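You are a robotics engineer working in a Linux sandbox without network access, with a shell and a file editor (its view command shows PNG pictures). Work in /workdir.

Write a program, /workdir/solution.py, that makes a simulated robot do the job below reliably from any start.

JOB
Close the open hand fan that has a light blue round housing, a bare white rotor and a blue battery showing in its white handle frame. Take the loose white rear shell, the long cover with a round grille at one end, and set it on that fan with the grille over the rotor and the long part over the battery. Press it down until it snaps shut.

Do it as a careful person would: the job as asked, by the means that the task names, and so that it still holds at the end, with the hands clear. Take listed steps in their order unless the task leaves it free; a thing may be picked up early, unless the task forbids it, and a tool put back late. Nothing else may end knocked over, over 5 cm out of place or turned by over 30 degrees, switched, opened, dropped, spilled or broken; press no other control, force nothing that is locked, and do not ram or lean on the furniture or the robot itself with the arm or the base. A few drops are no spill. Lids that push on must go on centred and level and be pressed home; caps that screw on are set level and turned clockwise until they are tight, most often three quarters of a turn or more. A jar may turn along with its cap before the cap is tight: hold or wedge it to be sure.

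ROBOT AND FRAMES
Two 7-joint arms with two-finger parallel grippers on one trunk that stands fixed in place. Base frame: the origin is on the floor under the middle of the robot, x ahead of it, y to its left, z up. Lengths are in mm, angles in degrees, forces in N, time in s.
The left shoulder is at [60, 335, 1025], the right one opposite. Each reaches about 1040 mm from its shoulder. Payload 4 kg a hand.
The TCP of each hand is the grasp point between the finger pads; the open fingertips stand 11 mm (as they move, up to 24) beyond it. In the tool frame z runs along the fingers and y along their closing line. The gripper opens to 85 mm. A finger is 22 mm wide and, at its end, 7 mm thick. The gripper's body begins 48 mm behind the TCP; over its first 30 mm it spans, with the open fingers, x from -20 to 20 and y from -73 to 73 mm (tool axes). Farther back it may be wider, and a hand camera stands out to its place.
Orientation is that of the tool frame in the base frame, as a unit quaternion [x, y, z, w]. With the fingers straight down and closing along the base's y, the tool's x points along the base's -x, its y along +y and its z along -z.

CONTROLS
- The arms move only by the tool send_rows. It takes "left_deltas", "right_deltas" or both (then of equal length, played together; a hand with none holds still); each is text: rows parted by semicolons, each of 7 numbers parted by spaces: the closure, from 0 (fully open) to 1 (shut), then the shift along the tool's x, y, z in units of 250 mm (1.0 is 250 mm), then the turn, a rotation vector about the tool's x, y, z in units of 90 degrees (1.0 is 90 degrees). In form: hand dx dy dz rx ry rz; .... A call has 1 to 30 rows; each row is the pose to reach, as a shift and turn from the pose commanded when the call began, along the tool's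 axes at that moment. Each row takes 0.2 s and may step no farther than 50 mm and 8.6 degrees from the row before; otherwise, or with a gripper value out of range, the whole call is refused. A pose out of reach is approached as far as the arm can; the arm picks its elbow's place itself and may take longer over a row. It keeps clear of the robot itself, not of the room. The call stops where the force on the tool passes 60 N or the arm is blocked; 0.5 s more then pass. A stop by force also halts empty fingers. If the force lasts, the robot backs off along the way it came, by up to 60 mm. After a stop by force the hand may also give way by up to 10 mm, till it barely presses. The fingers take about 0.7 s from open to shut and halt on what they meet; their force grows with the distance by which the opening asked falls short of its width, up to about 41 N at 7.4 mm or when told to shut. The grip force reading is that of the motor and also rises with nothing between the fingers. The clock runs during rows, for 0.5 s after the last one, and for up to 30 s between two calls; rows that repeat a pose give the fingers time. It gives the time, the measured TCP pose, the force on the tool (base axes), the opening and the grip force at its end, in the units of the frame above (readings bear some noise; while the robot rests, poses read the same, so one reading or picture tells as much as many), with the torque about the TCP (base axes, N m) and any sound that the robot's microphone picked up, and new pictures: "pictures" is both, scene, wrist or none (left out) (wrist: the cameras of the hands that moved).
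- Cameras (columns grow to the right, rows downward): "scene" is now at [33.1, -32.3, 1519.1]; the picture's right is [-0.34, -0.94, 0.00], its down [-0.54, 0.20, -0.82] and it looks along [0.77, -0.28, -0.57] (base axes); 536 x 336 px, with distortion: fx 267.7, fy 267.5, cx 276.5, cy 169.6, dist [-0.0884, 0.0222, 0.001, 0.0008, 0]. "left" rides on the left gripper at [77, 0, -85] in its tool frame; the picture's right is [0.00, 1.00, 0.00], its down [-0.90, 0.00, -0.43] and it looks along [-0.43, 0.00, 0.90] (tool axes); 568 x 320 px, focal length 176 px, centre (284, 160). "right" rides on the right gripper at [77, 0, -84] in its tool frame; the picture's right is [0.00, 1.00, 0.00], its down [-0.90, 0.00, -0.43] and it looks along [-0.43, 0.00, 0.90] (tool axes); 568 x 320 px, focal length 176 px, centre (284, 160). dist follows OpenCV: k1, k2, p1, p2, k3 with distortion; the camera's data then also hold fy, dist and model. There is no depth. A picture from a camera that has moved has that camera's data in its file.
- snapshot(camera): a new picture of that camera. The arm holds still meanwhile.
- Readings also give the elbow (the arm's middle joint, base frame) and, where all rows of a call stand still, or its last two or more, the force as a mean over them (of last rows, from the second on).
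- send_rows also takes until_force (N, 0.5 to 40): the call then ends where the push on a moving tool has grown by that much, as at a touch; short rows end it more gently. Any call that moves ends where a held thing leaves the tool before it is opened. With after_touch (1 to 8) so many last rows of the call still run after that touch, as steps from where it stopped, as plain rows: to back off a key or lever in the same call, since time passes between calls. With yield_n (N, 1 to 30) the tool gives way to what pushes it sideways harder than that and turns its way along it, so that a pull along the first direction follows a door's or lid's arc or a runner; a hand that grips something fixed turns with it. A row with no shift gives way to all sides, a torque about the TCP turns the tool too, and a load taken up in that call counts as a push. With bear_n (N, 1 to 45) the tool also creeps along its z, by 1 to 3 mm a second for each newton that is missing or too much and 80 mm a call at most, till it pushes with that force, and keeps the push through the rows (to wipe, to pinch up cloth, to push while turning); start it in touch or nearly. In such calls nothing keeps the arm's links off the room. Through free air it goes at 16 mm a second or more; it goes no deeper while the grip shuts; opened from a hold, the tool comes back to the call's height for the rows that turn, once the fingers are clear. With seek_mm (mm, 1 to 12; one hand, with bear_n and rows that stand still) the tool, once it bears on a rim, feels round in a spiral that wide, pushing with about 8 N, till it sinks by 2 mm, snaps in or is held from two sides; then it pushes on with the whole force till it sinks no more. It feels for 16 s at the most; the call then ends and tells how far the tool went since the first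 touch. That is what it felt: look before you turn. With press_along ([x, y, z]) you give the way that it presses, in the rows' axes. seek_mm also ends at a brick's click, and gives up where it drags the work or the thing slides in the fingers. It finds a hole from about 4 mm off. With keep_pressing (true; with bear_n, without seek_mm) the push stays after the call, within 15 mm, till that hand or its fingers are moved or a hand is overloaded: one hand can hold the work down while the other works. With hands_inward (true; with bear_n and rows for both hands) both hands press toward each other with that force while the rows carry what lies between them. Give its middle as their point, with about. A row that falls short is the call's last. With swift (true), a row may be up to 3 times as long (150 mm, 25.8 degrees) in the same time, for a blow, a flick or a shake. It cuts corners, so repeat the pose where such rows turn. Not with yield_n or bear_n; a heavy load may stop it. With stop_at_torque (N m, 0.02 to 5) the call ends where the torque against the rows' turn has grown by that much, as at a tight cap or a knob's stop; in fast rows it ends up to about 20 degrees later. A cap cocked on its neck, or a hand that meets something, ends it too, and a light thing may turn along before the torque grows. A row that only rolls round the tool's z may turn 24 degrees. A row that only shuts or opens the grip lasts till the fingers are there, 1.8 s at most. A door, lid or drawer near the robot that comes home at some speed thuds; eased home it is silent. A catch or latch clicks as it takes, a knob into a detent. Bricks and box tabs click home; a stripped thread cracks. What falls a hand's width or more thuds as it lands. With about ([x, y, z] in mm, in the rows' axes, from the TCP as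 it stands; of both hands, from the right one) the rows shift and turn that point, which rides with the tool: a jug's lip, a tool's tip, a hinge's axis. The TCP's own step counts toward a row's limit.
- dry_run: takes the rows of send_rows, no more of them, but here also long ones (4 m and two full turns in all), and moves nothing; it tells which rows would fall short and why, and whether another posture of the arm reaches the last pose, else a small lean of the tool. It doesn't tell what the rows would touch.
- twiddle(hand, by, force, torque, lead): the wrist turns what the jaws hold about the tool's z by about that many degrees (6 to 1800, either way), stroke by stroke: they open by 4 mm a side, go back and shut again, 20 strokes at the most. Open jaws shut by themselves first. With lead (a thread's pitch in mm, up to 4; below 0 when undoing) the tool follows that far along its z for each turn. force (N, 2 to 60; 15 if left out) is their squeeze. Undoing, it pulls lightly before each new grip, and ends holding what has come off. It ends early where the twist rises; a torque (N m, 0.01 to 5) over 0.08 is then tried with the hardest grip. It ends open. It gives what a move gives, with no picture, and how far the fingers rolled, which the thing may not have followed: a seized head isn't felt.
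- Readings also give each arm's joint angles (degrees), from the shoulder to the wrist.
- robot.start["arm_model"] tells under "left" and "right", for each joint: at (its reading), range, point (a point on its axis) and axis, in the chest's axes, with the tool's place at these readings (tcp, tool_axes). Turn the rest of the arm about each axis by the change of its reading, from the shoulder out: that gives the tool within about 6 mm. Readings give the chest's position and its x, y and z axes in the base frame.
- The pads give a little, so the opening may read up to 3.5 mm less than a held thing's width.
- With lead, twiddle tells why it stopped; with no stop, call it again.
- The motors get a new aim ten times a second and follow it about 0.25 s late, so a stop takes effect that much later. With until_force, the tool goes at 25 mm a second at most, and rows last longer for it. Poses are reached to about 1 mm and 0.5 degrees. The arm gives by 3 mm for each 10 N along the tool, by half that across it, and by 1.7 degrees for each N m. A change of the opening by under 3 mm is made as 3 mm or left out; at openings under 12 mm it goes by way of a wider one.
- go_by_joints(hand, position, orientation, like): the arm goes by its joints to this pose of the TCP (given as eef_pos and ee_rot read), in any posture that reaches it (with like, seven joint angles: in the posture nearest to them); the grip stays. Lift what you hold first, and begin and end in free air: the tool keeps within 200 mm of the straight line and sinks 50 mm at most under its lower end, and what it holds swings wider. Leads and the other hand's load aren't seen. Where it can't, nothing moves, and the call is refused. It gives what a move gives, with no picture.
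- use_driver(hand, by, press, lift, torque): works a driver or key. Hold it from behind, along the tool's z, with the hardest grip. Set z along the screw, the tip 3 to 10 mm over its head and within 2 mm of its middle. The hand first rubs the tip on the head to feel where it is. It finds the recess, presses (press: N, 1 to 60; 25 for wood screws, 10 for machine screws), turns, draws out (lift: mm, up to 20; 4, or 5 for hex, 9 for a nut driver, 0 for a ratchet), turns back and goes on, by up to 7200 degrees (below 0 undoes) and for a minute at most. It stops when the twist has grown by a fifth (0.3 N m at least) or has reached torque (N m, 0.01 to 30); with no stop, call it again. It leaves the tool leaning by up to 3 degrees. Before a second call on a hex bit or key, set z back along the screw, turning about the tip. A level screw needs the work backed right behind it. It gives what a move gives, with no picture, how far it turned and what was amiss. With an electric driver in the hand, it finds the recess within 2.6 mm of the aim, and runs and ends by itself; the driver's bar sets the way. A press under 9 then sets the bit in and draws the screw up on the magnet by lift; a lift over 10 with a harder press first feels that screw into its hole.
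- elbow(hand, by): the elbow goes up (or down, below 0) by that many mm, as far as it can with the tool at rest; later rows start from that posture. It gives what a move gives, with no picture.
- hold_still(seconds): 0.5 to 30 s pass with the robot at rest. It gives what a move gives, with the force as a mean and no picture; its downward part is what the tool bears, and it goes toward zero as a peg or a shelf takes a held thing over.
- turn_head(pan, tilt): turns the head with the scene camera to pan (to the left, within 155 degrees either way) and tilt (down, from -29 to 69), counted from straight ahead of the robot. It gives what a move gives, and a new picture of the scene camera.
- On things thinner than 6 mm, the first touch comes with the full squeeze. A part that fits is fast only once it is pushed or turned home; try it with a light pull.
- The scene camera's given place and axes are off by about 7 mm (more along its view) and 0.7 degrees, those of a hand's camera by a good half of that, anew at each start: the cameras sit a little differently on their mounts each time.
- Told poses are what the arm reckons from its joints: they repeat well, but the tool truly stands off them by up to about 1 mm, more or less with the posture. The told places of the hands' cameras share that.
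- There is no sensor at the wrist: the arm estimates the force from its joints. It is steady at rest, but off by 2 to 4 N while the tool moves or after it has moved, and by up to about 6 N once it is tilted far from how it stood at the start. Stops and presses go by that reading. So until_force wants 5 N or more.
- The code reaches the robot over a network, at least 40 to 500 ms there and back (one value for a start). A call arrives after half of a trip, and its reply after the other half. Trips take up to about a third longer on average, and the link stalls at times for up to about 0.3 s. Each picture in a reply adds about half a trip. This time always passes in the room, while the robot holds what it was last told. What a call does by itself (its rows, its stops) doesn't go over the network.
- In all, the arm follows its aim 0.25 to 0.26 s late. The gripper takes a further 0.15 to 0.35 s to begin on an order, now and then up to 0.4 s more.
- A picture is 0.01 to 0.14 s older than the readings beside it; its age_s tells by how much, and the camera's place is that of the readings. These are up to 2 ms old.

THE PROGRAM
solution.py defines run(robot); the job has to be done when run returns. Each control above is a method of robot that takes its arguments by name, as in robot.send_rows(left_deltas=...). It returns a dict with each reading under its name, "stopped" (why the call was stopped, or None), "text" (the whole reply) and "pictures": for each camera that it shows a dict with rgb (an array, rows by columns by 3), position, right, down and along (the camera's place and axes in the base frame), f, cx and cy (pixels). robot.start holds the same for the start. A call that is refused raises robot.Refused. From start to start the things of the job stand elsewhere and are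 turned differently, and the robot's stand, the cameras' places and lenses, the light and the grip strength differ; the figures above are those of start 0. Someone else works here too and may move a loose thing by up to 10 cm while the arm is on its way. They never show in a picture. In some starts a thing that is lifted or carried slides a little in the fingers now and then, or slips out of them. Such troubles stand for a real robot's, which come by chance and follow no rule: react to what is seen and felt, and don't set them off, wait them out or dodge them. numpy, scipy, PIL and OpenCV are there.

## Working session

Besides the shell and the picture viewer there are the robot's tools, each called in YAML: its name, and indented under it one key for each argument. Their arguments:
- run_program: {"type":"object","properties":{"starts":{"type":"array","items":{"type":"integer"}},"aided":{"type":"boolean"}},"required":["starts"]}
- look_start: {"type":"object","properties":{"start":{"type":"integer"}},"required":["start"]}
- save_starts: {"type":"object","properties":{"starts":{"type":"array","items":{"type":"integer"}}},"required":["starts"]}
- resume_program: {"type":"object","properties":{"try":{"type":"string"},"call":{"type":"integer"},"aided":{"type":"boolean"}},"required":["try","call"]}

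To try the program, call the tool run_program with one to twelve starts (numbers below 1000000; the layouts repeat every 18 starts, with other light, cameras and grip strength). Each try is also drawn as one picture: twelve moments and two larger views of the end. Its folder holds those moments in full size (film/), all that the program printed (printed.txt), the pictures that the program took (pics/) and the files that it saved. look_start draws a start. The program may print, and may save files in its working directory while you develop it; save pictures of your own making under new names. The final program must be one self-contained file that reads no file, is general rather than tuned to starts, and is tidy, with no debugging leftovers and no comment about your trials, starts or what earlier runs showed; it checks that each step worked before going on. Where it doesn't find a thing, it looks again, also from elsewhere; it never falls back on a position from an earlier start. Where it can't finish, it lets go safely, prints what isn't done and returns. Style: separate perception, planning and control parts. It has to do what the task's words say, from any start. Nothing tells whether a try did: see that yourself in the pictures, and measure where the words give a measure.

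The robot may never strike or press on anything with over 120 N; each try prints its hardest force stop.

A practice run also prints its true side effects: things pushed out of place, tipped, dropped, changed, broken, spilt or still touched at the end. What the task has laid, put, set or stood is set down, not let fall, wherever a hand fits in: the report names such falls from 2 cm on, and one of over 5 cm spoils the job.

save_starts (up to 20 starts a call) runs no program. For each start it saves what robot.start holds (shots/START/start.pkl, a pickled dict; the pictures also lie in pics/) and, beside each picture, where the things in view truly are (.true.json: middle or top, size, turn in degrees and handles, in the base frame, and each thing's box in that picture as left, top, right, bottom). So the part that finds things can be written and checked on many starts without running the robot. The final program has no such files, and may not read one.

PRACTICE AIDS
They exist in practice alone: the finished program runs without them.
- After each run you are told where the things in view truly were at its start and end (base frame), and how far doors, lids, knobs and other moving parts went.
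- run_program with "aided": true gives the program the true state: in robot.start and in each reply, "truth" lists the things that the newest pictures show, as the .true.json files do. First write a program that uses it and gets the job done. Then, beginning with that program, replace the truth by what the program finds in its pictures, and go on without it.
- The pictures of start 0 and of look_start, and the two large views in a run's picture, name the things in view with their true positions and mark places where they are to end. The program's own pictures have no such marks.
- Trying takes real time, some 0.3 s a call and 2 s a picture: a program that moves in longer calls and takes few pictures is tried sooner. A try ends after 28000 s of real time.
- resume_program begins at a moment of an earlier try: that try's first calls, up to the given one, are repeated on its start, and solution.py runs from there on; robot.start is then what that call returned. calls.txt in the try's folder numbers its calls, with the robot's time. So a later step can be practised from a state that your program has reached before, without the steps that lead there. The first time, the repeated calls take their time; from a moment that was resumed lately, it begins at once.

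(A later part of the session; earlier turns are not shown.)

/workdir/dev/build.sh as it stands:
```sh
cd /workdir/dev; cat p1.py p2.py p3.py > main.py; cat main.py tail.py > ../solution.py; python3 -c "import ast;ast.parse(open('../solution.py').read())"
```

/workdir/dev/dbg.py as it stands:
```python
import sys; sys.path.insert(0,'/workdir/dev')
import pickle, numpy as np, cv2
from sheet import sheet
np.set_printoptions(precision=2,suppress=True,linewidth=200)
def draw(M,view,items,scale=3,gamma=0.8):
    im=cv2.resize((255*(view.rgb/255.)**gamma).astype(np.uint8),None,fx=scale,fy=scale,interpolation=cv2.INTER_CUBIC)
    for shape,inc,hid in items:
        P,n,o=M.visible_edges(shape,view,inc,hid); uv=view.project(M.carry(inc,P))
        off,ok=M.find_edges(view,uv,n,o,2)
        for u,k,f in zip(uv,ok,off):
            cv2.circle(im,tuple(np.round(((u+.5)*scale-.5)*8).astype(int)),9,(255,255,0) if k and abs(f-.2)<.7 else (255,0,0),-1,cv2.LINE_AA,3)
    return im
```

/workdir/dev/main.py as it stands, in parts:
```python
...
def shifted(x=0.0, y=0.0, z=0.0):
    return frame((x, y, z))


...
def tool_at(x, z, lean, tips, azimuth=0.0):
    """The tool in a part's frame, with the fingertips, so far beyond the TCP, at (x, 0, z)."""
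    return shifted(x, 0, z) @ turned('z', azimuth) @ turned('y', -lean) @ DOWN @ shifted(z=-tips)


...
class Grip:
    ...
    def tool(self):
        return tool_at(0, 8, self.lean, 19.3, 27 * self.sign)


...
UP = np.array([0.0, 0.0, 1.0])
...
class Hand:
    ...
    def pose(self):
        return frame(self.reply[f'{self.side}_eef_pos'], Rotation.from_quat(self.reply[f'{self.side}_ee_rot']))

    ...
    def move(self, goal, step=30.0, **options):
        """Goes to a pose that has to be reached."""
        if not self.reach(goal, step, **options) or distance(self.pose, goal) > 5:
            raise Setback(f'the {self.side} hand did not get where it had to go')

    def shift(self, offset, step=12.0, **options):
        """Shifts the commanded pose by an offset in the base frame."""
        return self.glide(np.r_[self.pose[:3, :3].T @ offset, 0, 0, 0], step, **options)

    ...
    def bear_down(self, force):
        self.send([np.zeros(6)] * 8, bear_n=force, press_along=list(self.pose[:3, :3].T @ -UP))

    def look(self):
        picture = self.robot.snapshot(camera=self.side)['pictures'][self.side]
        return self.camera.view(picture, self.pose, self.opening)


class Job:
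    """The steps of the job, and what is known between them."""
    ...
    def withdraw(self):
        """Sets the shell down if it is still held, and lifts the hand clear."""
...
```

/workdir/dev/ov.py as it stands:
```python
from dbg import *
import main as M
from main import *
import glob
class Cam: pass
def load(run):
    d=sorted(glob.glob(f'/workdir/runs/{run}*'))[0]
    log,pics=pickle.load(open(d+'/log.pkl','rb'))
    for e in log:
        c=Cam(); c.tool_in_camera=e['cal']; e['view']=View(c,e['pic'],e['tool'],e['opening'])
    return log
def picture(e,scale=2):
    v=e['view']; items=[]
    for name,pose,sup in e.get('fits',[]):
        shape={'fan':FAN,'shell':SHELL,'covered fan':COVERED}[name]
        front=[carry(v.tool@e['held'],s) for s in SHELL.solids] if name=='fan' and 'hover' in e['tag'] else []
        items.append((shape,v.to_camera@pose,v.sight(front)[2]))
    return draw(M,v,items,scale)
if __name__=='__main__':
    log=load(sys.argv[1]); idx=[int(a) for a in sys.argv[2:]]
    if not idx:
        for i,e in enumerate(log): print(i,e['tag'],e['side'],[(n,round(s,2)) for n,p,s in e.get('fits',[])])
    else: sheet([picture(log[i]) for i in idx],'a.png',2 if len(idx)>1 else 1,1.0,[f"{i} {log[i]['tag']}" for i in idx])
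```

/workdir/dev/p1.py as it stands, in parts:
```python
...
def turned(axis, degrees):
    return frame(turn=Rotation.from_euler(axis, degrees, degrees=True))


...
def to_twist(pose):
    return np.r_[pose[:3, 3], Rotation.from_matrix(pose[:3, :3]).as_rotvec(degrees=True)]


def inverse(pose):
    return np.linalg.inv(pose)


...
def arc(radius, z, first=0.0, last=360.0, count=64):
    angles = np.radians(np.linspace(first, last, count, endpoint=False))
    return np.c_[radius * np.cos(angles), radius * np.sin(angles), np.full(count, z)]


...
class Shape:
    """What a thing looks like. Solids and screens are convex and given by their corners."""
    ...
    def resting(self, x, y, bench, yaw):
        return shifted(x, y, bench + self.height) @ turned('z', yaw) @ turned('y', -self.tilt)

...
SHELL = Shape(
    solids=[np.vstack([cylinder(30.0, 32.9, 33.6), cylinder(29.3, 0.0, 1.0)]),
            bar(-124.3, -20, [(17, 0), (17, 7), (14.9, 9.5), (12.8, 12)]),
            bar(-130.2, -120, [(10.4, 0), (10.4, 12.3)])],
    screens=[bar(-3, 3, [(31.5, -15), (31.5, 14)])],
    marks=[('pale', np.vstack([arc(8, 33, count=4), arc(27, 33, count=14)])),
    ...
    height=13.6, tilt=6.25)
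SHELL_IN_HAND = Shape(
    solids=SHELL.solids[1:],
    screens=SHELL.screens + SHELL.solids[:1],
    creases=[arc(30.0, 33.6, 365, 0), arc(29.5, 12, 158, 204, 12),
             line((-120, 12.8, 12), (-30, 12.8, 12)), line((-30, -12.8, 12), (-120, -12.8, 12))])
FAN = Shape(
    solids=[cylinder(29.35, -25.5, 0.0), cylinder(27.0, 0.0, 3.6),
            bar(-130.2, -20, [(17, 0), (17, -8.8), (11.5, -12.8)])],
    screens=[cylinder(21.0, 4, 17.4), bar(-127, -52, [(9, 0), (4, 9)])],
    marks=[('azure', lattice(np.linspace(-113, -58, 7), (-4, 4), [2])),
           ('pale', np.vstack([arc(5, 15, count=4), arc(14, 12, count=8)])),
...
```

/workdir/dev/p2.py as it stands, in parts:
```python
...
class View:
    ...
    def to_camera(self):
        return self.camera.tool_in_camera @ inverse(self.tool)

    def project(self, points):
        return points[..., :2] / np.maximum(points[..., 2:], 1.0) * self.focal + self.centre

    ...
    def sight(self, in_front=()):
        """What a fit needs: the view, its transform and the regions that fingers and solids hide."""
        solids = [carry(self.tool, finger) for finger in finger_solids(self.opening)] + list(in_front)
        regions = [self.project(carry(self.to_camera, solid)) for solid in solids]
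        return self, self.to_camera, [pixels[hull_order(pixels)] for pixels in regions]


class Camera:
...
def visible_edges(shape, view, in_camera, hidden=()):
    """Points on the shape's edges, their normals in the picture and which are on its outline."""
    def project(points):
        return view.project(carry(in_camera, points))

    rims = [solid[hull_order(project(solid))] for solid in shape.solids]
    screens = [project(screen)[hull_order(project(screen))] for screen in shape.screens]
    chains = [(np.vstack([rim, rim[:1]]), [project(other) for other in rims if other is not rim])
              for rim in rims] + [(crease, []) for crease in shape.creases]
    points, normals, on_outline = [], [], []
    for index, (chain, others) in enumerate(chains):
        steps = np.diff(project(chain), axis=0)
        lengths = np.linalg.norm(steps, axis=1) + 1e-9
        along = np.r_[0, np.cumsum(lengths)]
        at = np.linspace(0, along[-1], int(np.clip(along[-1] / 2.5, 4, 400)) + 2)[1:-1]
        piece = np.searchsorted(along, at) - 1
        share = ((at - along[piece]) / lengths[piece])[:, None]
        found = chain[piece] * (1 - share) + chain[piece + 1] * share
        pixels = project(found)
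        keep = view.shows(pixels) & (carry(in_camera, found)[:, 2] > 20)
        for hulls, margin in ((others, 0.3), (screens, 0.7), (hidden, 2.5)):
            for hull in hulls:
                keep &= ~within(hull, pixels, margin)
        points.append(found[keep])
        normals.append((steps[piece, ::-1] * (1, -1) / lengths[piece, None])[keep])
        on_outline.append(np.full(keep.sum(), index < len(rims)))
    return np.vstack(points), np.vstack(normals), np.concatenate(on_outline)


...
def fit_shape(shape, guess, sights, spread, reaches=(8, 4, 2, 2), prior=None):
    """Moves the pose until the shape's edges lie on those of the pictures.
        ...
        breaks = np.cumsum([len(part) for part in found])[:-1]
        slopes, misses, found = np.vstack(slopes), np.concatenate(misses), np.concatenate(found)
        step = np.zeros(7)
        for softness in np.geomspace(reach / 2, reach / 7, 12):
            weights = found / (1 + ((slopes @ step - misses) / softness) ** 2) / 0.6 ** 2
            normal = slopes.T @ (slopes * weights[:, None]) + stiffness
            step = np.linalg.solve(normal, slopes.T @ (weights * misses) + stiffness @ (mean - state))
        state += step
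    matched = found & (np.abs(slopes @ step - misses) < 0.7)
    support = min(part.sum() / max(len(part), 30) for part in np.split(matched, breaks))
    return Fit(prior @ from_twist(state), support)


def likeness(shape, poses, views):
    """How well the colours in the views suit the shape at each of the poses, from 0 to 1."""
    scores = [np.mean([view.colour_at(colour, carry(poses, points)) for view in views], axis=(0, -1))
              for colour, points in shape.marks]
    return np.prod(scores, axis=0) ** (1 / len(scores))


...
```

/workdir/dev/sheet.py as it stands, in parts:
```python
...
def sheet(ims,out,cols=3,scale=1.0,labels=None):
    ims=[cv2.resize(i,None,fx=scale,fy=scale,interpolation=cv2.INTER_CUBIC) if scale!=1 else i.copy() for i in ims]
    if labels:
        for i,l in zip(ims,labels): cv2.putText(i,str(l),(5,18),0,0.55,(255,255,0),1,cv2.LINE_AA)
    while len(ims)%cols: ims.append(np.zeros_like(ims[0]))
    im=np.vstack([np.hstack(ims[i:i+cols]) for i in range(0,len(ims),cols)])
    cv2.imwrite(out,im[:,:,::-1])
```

View /workdir/dev/a.png

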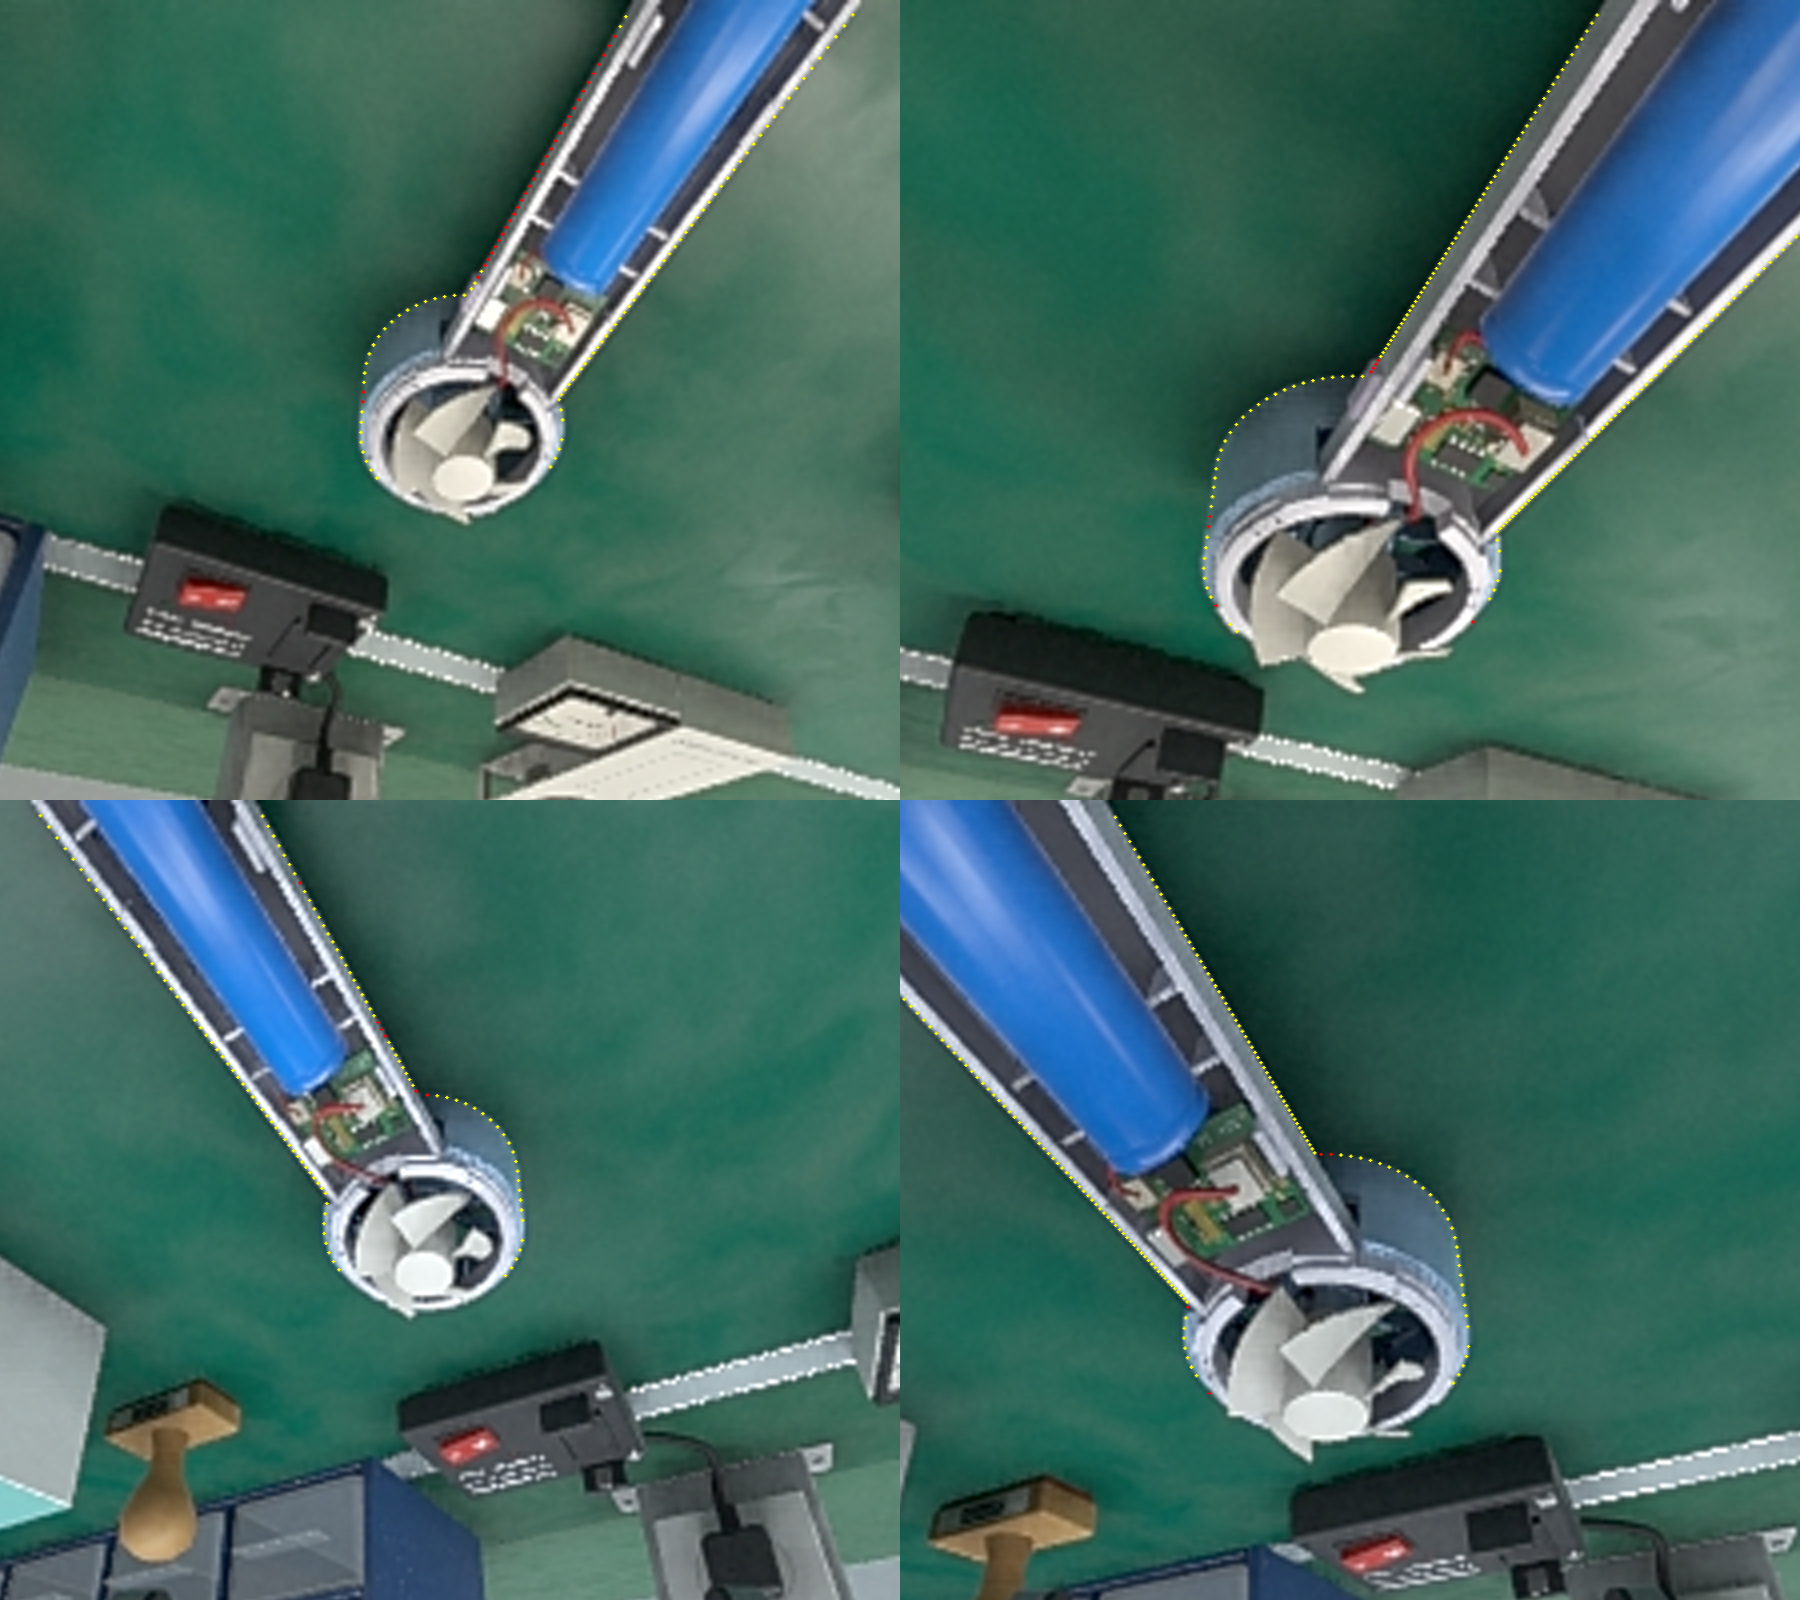

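View /workdir/dev/b.png

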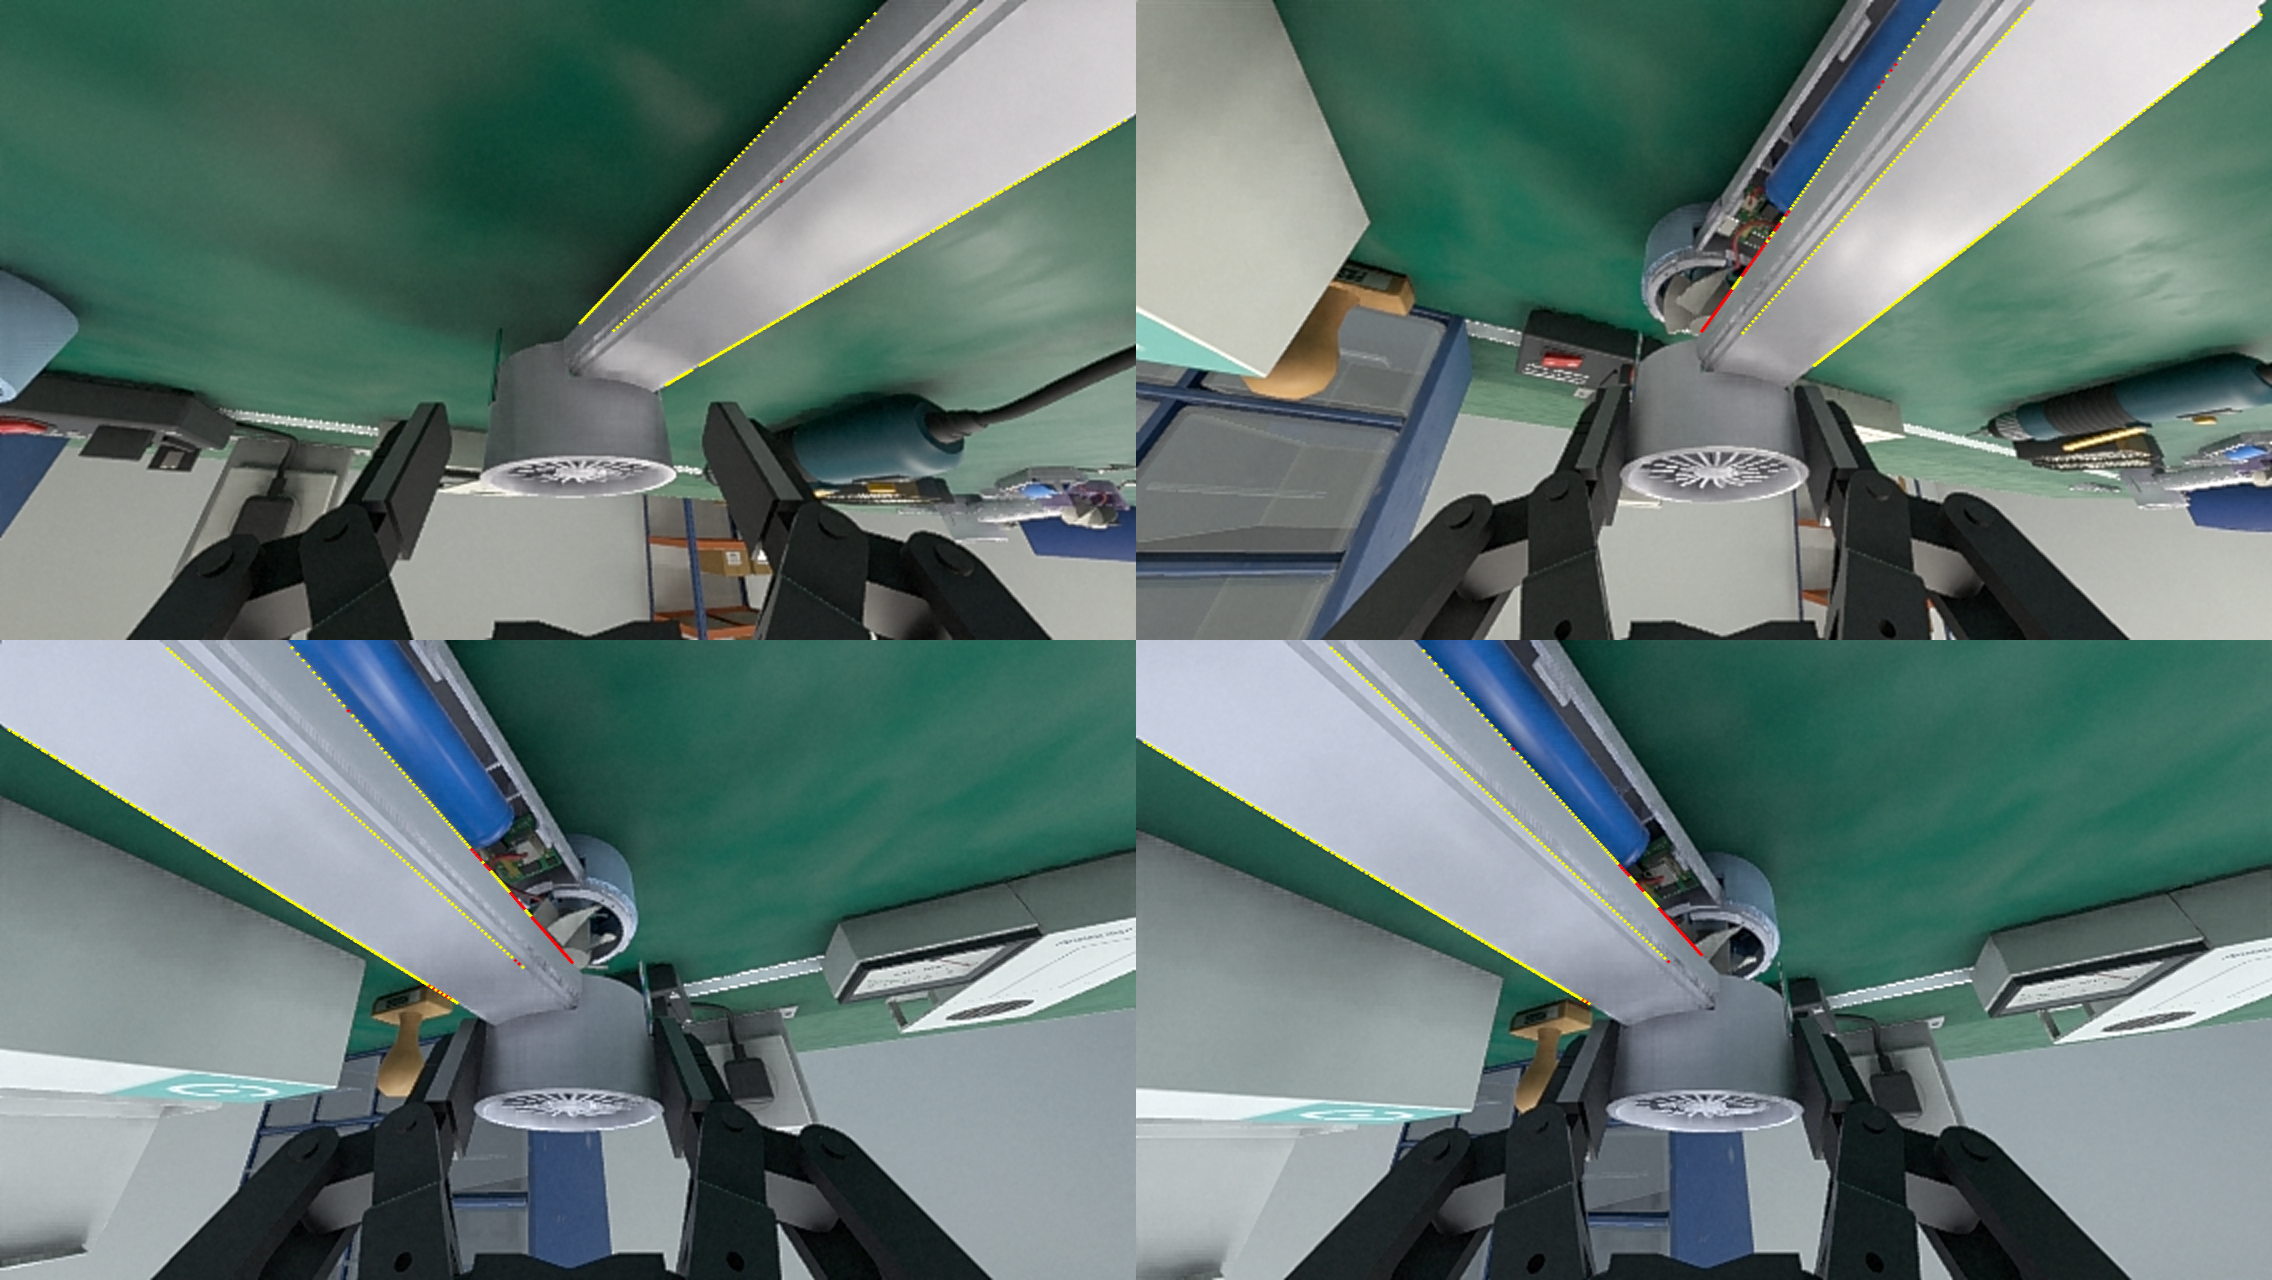

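```bash
cd /workdir/dev && python3 - <<'E'
s=open('p1.py').read()
old=s[s.index("SHELL_IN_HAND"):s.index("FAN = Shape(")]
s=s.replace(old,"""SHELL_IN_HAND = Shape(
    solids=SHELL.solids, screens=SHELL.screens,
    creases=[arc(30.0, 33.6, 365, 0), arc(29.5, 12, 158, 204, 12)])
""")
open('p1.py','w').write(s)
s=open('p2.py').read()
old=s[s.index("    chains = [(np.vstack([rim"):s.index("        steps = np.diff(project(chain)")]
s=s.replace(old,"""    chains = [(np.vstack([rim, rim[:1]]), screens + [project(other) for other in rims if other is not rim])
              for rim in rims] + [(crease, []) for crease in shape.creases]
    points, normals, on_outline = [], [], []
    for index, (chain, in_the_way) in enumerate(chains):
""")
s=s.replace("((others, 0.3), (screens, 0.7), (hidden, 2.5))","((in_the_way, 0.5), (hidden, 2.5))")
open('p2.py','w').write(s)
E
sh build.sh
cat > t12.py <<'E'
from ov import *
def P(p): return np.r_[p[:3,3],Rotation.from_matrix(p[:3,:3]).as_euler('ZYX',degrees=True)]
for w in ((.299,.587,.114),(.5,.25,.25),(.7,0,.3),(.9,-.4,.5),(1.1,-.8,.7)):
  print(w)
  for run,idx,y in (('019_start2',(2,3),-70),('019_start2',(10,11),-70),('019_start2',(14,15),-70),('019_start3',(2,3),-20)):
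    log=load(run); vs=[log[i]['view'] for i in idx]
    for e in log: e['view'].luma=gaussian_filter(e['view'].rgb@np.array(w),.5)
    g=FAN.resting(836.5,y,760,2)
    f=fit_shape(FAN,g,[v.sight() for v in vs],(8,8,8,.3,.3,5)); print('  ',run,P(f.pose),round(f.support,2))
    if idx[0]==2:
        f=fit_shape(SHELL,log[5]['fits'][0][1],[log[i]['view'].sight() for i in (4,5)],(8,8,8,.3,.3,5)); print('      shell',P(f.pose),round(f.support,2))
E
python3 t12.py
cat > t11.py <<'E'
from ov import *
ims=[]
for run,idx in (('019_start2',(6,7)),('019_start3',(6,7,8))):
    log=load(run); held=inverse(log[6]['tool'])@log[6]['fits'][0][1]
    for i in idx:
        v=log[i]['view']
        fs=[(a,fit_shape(SHELL_IN_HAND,v.tool@turned('y',a)@held,[v.sight()],(3,3,3,3,3,3))) for a in np.arange(-15,16,2.5)]
        print(run,i,[f'{a}:{f.support:.2f}' for a,f in fs if f.support>.4])
        f=max(fs,key=lambda t:t[1].support)[1]
        print('   part',to_twist(inverse(v.tool@held)@f.pose),'tool',to_twist(inverse(v.tool)@f.pose@inverse(held)))
        ims.append(draw(M,v,[(SHELL_IN_HAND,v.to_camera@f.pose,v.sight()[2])],4)[500:1050,750:1550])
sheet(ims[:2]+ims[3:],'b.png',2)
E
python3 t11.py
```

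```text
(0.299, 0.587, 0.114)
   019_start2 [836.99 -70.35 789.     1.74  -7.75  -0.25] 0.71
      shell [783.77 119.8  774.51   0.47  -5.64   0.3 ] 0.98
   019_start2 [836.38 -70.68 790.37   1.7   -7.95  -0.28] 0.39
   019_start2 [836.38 -70.91 790.1    1.49  -7.92  -0.23] 0.48
   019_start3 [836.61 -20.46 790.01   2.48  -7.51   0.21] 0.93
      shell [783.09 169.84 774.45  -0.19  -5.37  -0.16] 0.99
(0.5, 0.25, 0.25)
   019_start2 [836.98 -70.36 789.03   1.74  -7.76  -0.26] 0.71
      shell [783.77 119.81 774.51   0.47  -5.64   0.3 ] 0.98
   019_start2 [836.37 -70.69 790.37   1.7   -7.94  -0.27] 0.39
   019_start2 [836.42 -70.9  790.08   1.49  -7.92  -0.23] 0.5
   019_start3 [836.61 -20.46 790.02   2.48  -7.51   0.2 ] 0.94
      shell [783.08 169.84 774.45  -0.19  -5.37  -0.16] 0.99
(0.7, 0, 0.3)
   019_start2 [836.98 -70.37 789.04   1.74  -7.76  -0.26] 0.71
      shell [783.77 119.81 774.51   0.47  -5.64   0.3 ] 0.98
   019_start2 [836.38 -70.69 790.36   1.7   -7.94  -0.27] 0.39
   019_start2 [836.42 -70.9  790.09   1.5   -7.92  -0.23] 0.5
   019_start3 [836.6  -20.47 790.02   2.47  -7.5    0.2 ] 0.94
      shell [783.08 169.84 774.45  -0.19  -5.37  -0.16] 0.99
(0.9, -0.4, 0.5)
   019_start2 [836.97 -70.37 789.04   1.74  -7.76  -0.26] 0.72
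      shell [783.78 119.81 774.51   0.48  -5.64   0.31] 0.98
   019_start2 [836.37 -70.69 790.37   1.7   -7.94  -0.27] 0.39
   019_start2 [836.4  -70.9  790.09   1.5   -7.92  -0.22] 0.5
   019_start3 [836.59 -20.46 790.04   2.47  -7.51   0.2 ] 0.95
      shell [783.08 169.84 774.46  -0.19  -5.37  -0.16] 0.99
(1.1, -0.8, 0.7)
   019_start2 [836.96 -70.37 789.05   1.74  -7.76  -0.26] 0.72
      shell [783.78 119.81 774.51   0.48  -5.64   0.31] 0.98
   019_start2 [836.37 -70.69 790.38   1.7   -7.94  -0.27] 0.39
   019_start2 [836.38 -70.91 790.1    1.5   -7.92  -0.22] 0.5
   019_start3 [836.61 -20.47 790.04   2.46  -7.5    0.21] 0.96
      shell [783.08 169.84 774.46  -0.2   -5.37  -0.16] 0.99
019_start2 6 ['-15.0:0.88', '-12.5:0.88', '-10.0:0.88', '-7.5:0.88', '-5.0:0.88', '-2.5:0.88', '0.0:0.88', '2.5:0.88', '5.0:0.88', '7.5:0.50', '10.0:0.50']
   part [-0.38 -1.05  1.11 -0.18 -0.72 -0.68] tool [ 0.44 -0.41 -1.4   0.76 -0.56  0.35]
019_start2 7 ['-15.0:0.75', '-12.5:0.74', '-10.0:0.74', '-7.5:0.74', '-5.0:0.75', '-2.5:0.75', '2.5:0.45']
   part [ 1.77  0.16  1.01  1.61 -4.48  2.35] tool [ 0.42 -0.87 -0.29 -0.64 -4.71 -2.35]
019_start3 6 ['-15.0:0.94', '-12.5:0.93', '-10.0:0.93', '-7.5:0.94', '-5.0:0.93', '-2.5:0.93', '0.0:0.94', '2.5:0.94', '5.0:0.94', '7.5:0.94', '10.0:0.52', '12.5:0.41', '15.0:0.41']
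   part [ 0.12  0.27  0.33  0.12 -0.29  0.25] tool [-0.06  0.14 -0.31 -0.33 -0.2  -0.1 ]
019_start3 7 ['-15.0:0.80', '-12.5:0.80', '-10.0:0.80', '-7.5:0.80', '-5.0:0.80', '-2.5:0.80', '0.0:0.80', '2.5:0.80', '5.0:0.80']
   part [ 1.94  0.49 -0.74  0.24 -0.53  0.33] tool [-0.76  1.06  1.36 -0.56 -0.37 -0.06]
019_start3 8 ['-12.5:0.84', '-10.0:0.84', '-7.5:0.83', '-5.0:0.83', '-2.5:0.84', '0.0:0.84', '2.5:0.84', '5.0:0.83', '7.5:0.83']
   part [ 0.6   1.   -0.26  0.39 -0.05  0.56] tool [-0.01  0.89  0.26 -0.6   0.13 -0.31]
```

View /workdir/dev/b.png

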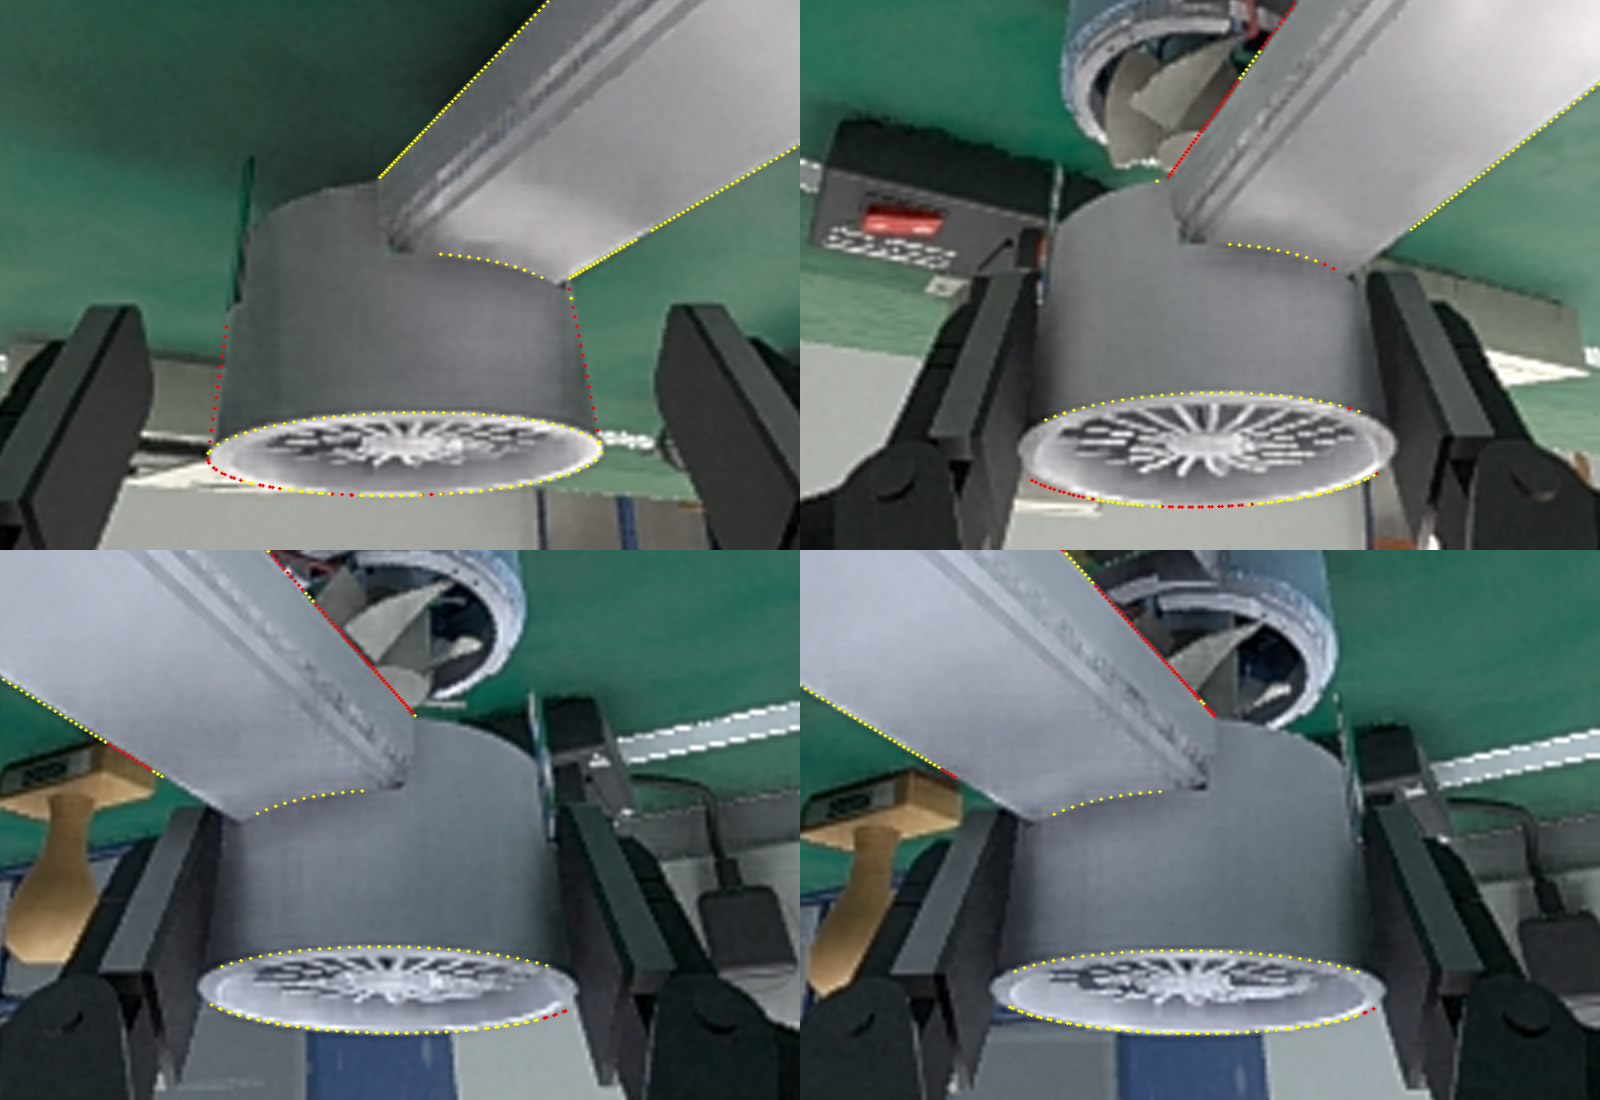

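```bash
cd /workdir/dev && python3 - <<'E'
s=open('p2.py').read()
old=s[s.index("    chains = [(np.vstack([rim"):s.index("        steps = np.diff(project(chain)")]
s=s.replace(old,"""    chains = [(np.vstack([rim, rim[:1]]), screens + [project(other) for other in rims if other is not rim], hidden)
              for rim in rims] + [(crease, (), ()) for crease in shape.creases]
    points, normals, on_outline = [], [], []
    for index, (chain, own_parts, other_things) in enumerate(chains):
""")
s=s.replace("((in_the_way, 0.5), (hidden, 2.5))","((own_parts, 0.5), (other_things, 2.5))")
open('p2.py','w').write(s)
E
sh build.sh; python3 t11.py | grep part
cat > t13.py <<'E'
from ov import *
def P(p): return np.r_[p[:3,3],Rotation.from_matrix(p[:3,:3]).as_euler('ZYX',degrees=True)]
log=load('019_start2'); vs=[log[i]['view'] for i in (10,11)]
f=fit_shape(FAN,FAN.resting(836.5,-70,760,2),[v.sight() for v in vs],(8,8,8,.3,.3,5))
print(likeness(FAN,f.pose,vs))
for i in (0,1,2,3,4,5): print(i,log[i]['side'],to_twist(log[i]['cal']))
sheet([draw(M,v,[(FAN,v.to_camera@f.pose,v.sight()[2])],6,.6)[:950,1250:2250] for v in vs],'a.png',2)
E
python3 t13.py
```

```text
   part [-0.38 -1.05  1.11 -0.18 -0.72 -0.68] tool [ 0.44 -0.41 -1.4   0.76 -0.56  0.35]
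   part [ 1.79  0.13  1.05  1.68 -4.49  2.34] tool [ 0.42 -0.93 -0.32 -0.69 -4.76 -2.32]
   part [ 0.12  0.27  0.33  0.12 -0.29  0.25] tool [-0.06  0.14 -0.31 -0.33 -0.2  -0.1 ]
   part [ 2.06  0.44 -0.77  0.23 -0.53  0.31] tool [-0.87  1.08  1.45 -0.54 -0.37 -0.05]
   part [ 0.58  0.95 -0.27  0.4  -0.04  0.54] tool [-0.01  0.84  0.28 -0.6   0.14 -0.28]
0.83029556
0 left [  0.03  34.31 108.29  19.82  20.08 -88.52]
1 right [  3.1   38.47 106.91  20.04  19.98 -88.48]
2 right [  3.1   38.49 106.85  20.06  19.96 -88.51]
3 right [  3.1   38.5  106.86  20.05  19.97 -88.52]
4 right [  3.1   38.5  106.86  20.05  19.97 -88.52]
5 right [  3.1   38.5  106.86  20.05  19.97 -88.52]
```

View /workdir/dev/a.png

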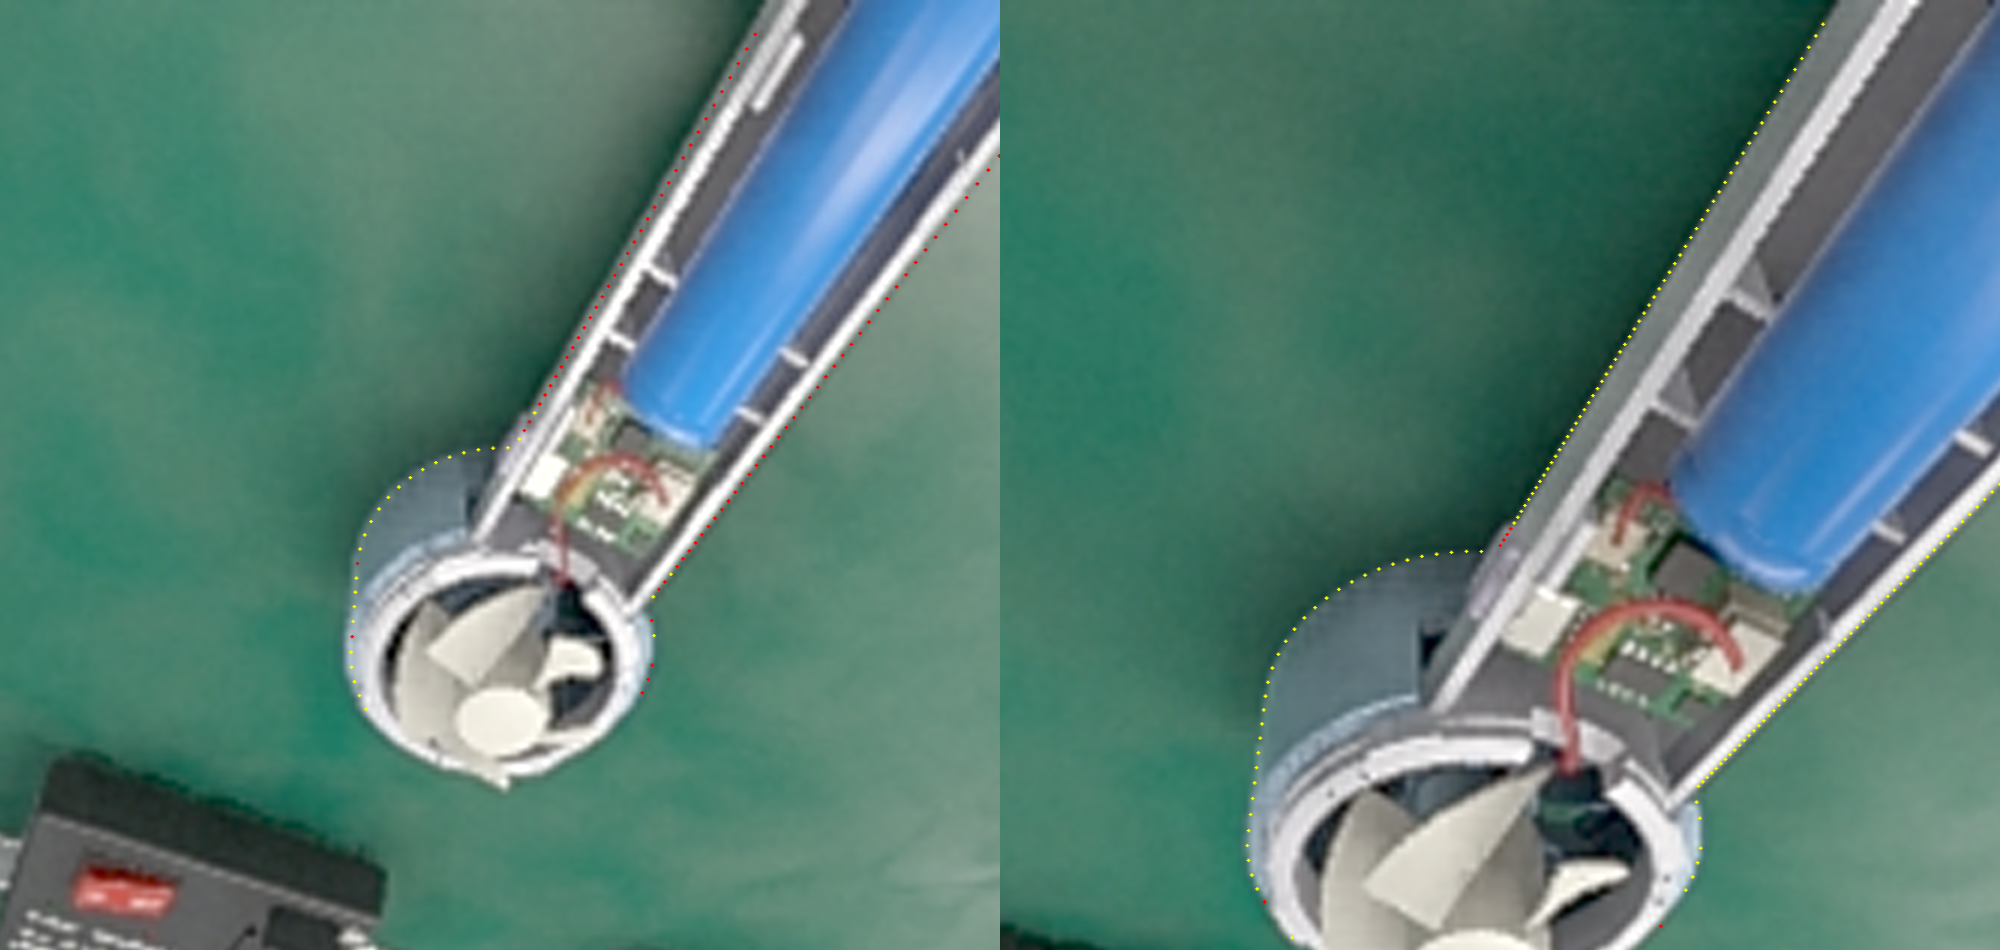

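```bash
cd /workdir/dev && python3 - <<'E'
s=open('p2.py').read()
s=s.replace("np.abs(slopes @ step - misses) < 0.7","np.abs(slopes @ step - misses) < 1.2")
open('p2.py','w').write(s)
E
sh build.sh; sed -n 30,45p ../runs/019_start3/calls.txt | cut -c1-150
cat > x1.py <<'E'

def _run(robot):
    log,_=pickle.load(open('/workdir/runs/019_start3/log.pkl','rb'))
    job=Job(robot); job.hand=hand=job.hands['left']; job.bench=760
    job.fan=log[-1]['fits'][0][1]; hand.camera.tool_in_camera=log[-1]['cal']
    hand.width=0
    hand.shift(25*UP)
    hand.move(shifted(z=12)@job.fan@tool_at(-15,37.5,20,24),12)
    hand.look()
    hand.shift(-22*UP,2,until_force=5)
    for f in (12,16,19,22,25,28,32):
        hand.bear_down(f)
        if hand.snapped: break
    hand.look()
    job.withdraw()
E
cat main.py tail.py x1.py > ../solution.py
```

```text
30 44.6 s send_rows
31 44.7 s snapshot
32 48.4 s send_rows
33 50.0 s send_rows
34 51.6 s send_rows
35 53.4 s send_rows
36 55.0 s send_rows
37 57.2 s send_rows
38 59.4 s send_rows
39 61.6 s send_rows
40 64.3 s send_rows
41 67.0 s send_rows
42 69.4 s send_rows
43 71.8 s send_rows
```

resume_program:
  try: "019_start3"
  call: 36

```text
start 3: the program crashed; ended at 55 s after 0 calls; force stops 0; side effects: none; picture: runs/020_start3/film.png
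truly, at the start (base frame, mm): handle frame middle [786.0, -22.0, 781.0], turned -88.0 degrees; rear shell middle [733.0, 170.0, 779.0], turned -90.0 degrees; box lid middle [746.0, -361.0, 881.0], turned to 100.0 degrees (shut 0.0, open 170.0); driver lever middle [831.0, 353.0, 802.0], turned to -0.0 degrees (shut 0.0, open 7.0); packed fan box middle [746.0, -205.0, 799.0], turned -90.0 degrees; electric screwdriver middle [822.0, 350.0, 778.0], turned -71.0 degrees; battery cell middle [751.0, -23.0, 777.0], turned -88.0 degrees; empty fan box middle [746.0, -315.0, 799.0], turned -90.0 degrees
truly, at the end (base frame, mm): handle frame middle [786.0, -22.0, 781.0], turned -88.0 degrees; rear shell middle [782.0, -22.0, 795.0], turned -88.0 degrees; battery cell middle [751.0, -23.0, 777.0], turned -88.0 degrees; open hand fan middle [839.0, -20.0, 776.0], turned -88.0 degrees; packed fan box middle [746.0, -205.0, 799.0], turned -90.0 degrees; rubber stamp middle [906.0, -185.0, 798.0], turned -90.0 degrees; cell charger middle [995.0, -40.0, 780.0], turned -90.0 degrees; empty fan box middle [746.0, -315.0, 799.0], turned -90.0 degrees; cell charger cord middle [1066.0, 0.0, 769.0]; box lid middle [746.0, -361.0, 881.0], turned to 100.0 degrees (shut 0.0, open 170.0); cell charger plug middle [1112.0, 40.0, 830.0], turned -90.0 degrees; air speed tester middle [1054.0, 192.0, 778.0], turned -90.0 degrees; third left small parts cabinet drawer middle [1075.0, -185.0, 862.0], slid to 0.0 (shut 0.0, open 125.0); bottom left small parts cabinet drawer middle [1075.0, -185.0, 789.0], slid to 0.0 (shut 0.0, open 125.0); second left small parts cabinet drawer middle [1075.0, -185.0, 935.0], slid to 0.0 (shut 0.0, open 125.0); electric screwdriver middle [822.0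, 350.0, 778.0], turned -71.0 degrees
truly, parts that move: box lid turns from 0 (shut) to 170 (open) degrees: 100 at the start, 100 to 100 on the way, 100 at the end; driver lever turns from 0 (shut) to 7 (open) degrees: -0 at the start, -0 to -0 on the way, -0 at the end; fan rotor turns from 0 (shut) to 360 (open) degrees: 0 at the start, -0.1 to 0 on the way, -0.1 at the end; top left small parts cabinet drawer slides from 0 (shut) to 125 (open) mm: 0 at the start, 0 to 0 on the way, 0 at the end; second left small parts cabinet drawer slides from 0 (shut) to 125 (open) mm: 0 at the start, 0 to 0 on the way, 0 at the end; top second small parts cabinet drawer slides from 0 (shut) to 125 (open) mm: 0 at the start, 0 to 0 on the way, 0 at the end; third left small parts cabinet drawer slides from 0 (shut) to 125 (open) mm: 0 at the start, 0 to 0 on the way, 0 at the end; bottom left small parts cabinet drawer slides from 0 (shut) to 125 (open) mm: 0 at the start, 0 to 0 on the way, 0 at the end

Traceback (most recent call last):
  File "solution.py", line 782, in run
    with contextlib.redirect_stdout(buf): _run(robot)
                                          ~~~~^^^^^^^
  File "solution.py", line 790, in _run
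    job=Job(robot); job.hand=hand=job.hands['left']; job.bench=760
  File "solution.py", line 775, in _init2
    _job.append(self); _init(self, robot)
                       ~~~~~^^^^^^^^^^^^^
  File "solution.py", line 566, in __init__
    self.hands = {side: Hand(robot, side) for side in SHOULDERS}
                        ~~~~^^^^^^^^^^^^^
  File "solution.py", line 500, in __init__
    self.camera = Camera(robot.start['pictures'][side], self.pose, self.opening)
                         ~~~~~~~~~~~~~~~~~~~~~~~^^^^^^
KeyError: 'left'
```

```bash
cd /workdir && cut -c1-190 runs/020*/trace.txt
```

```text
(no output)
```

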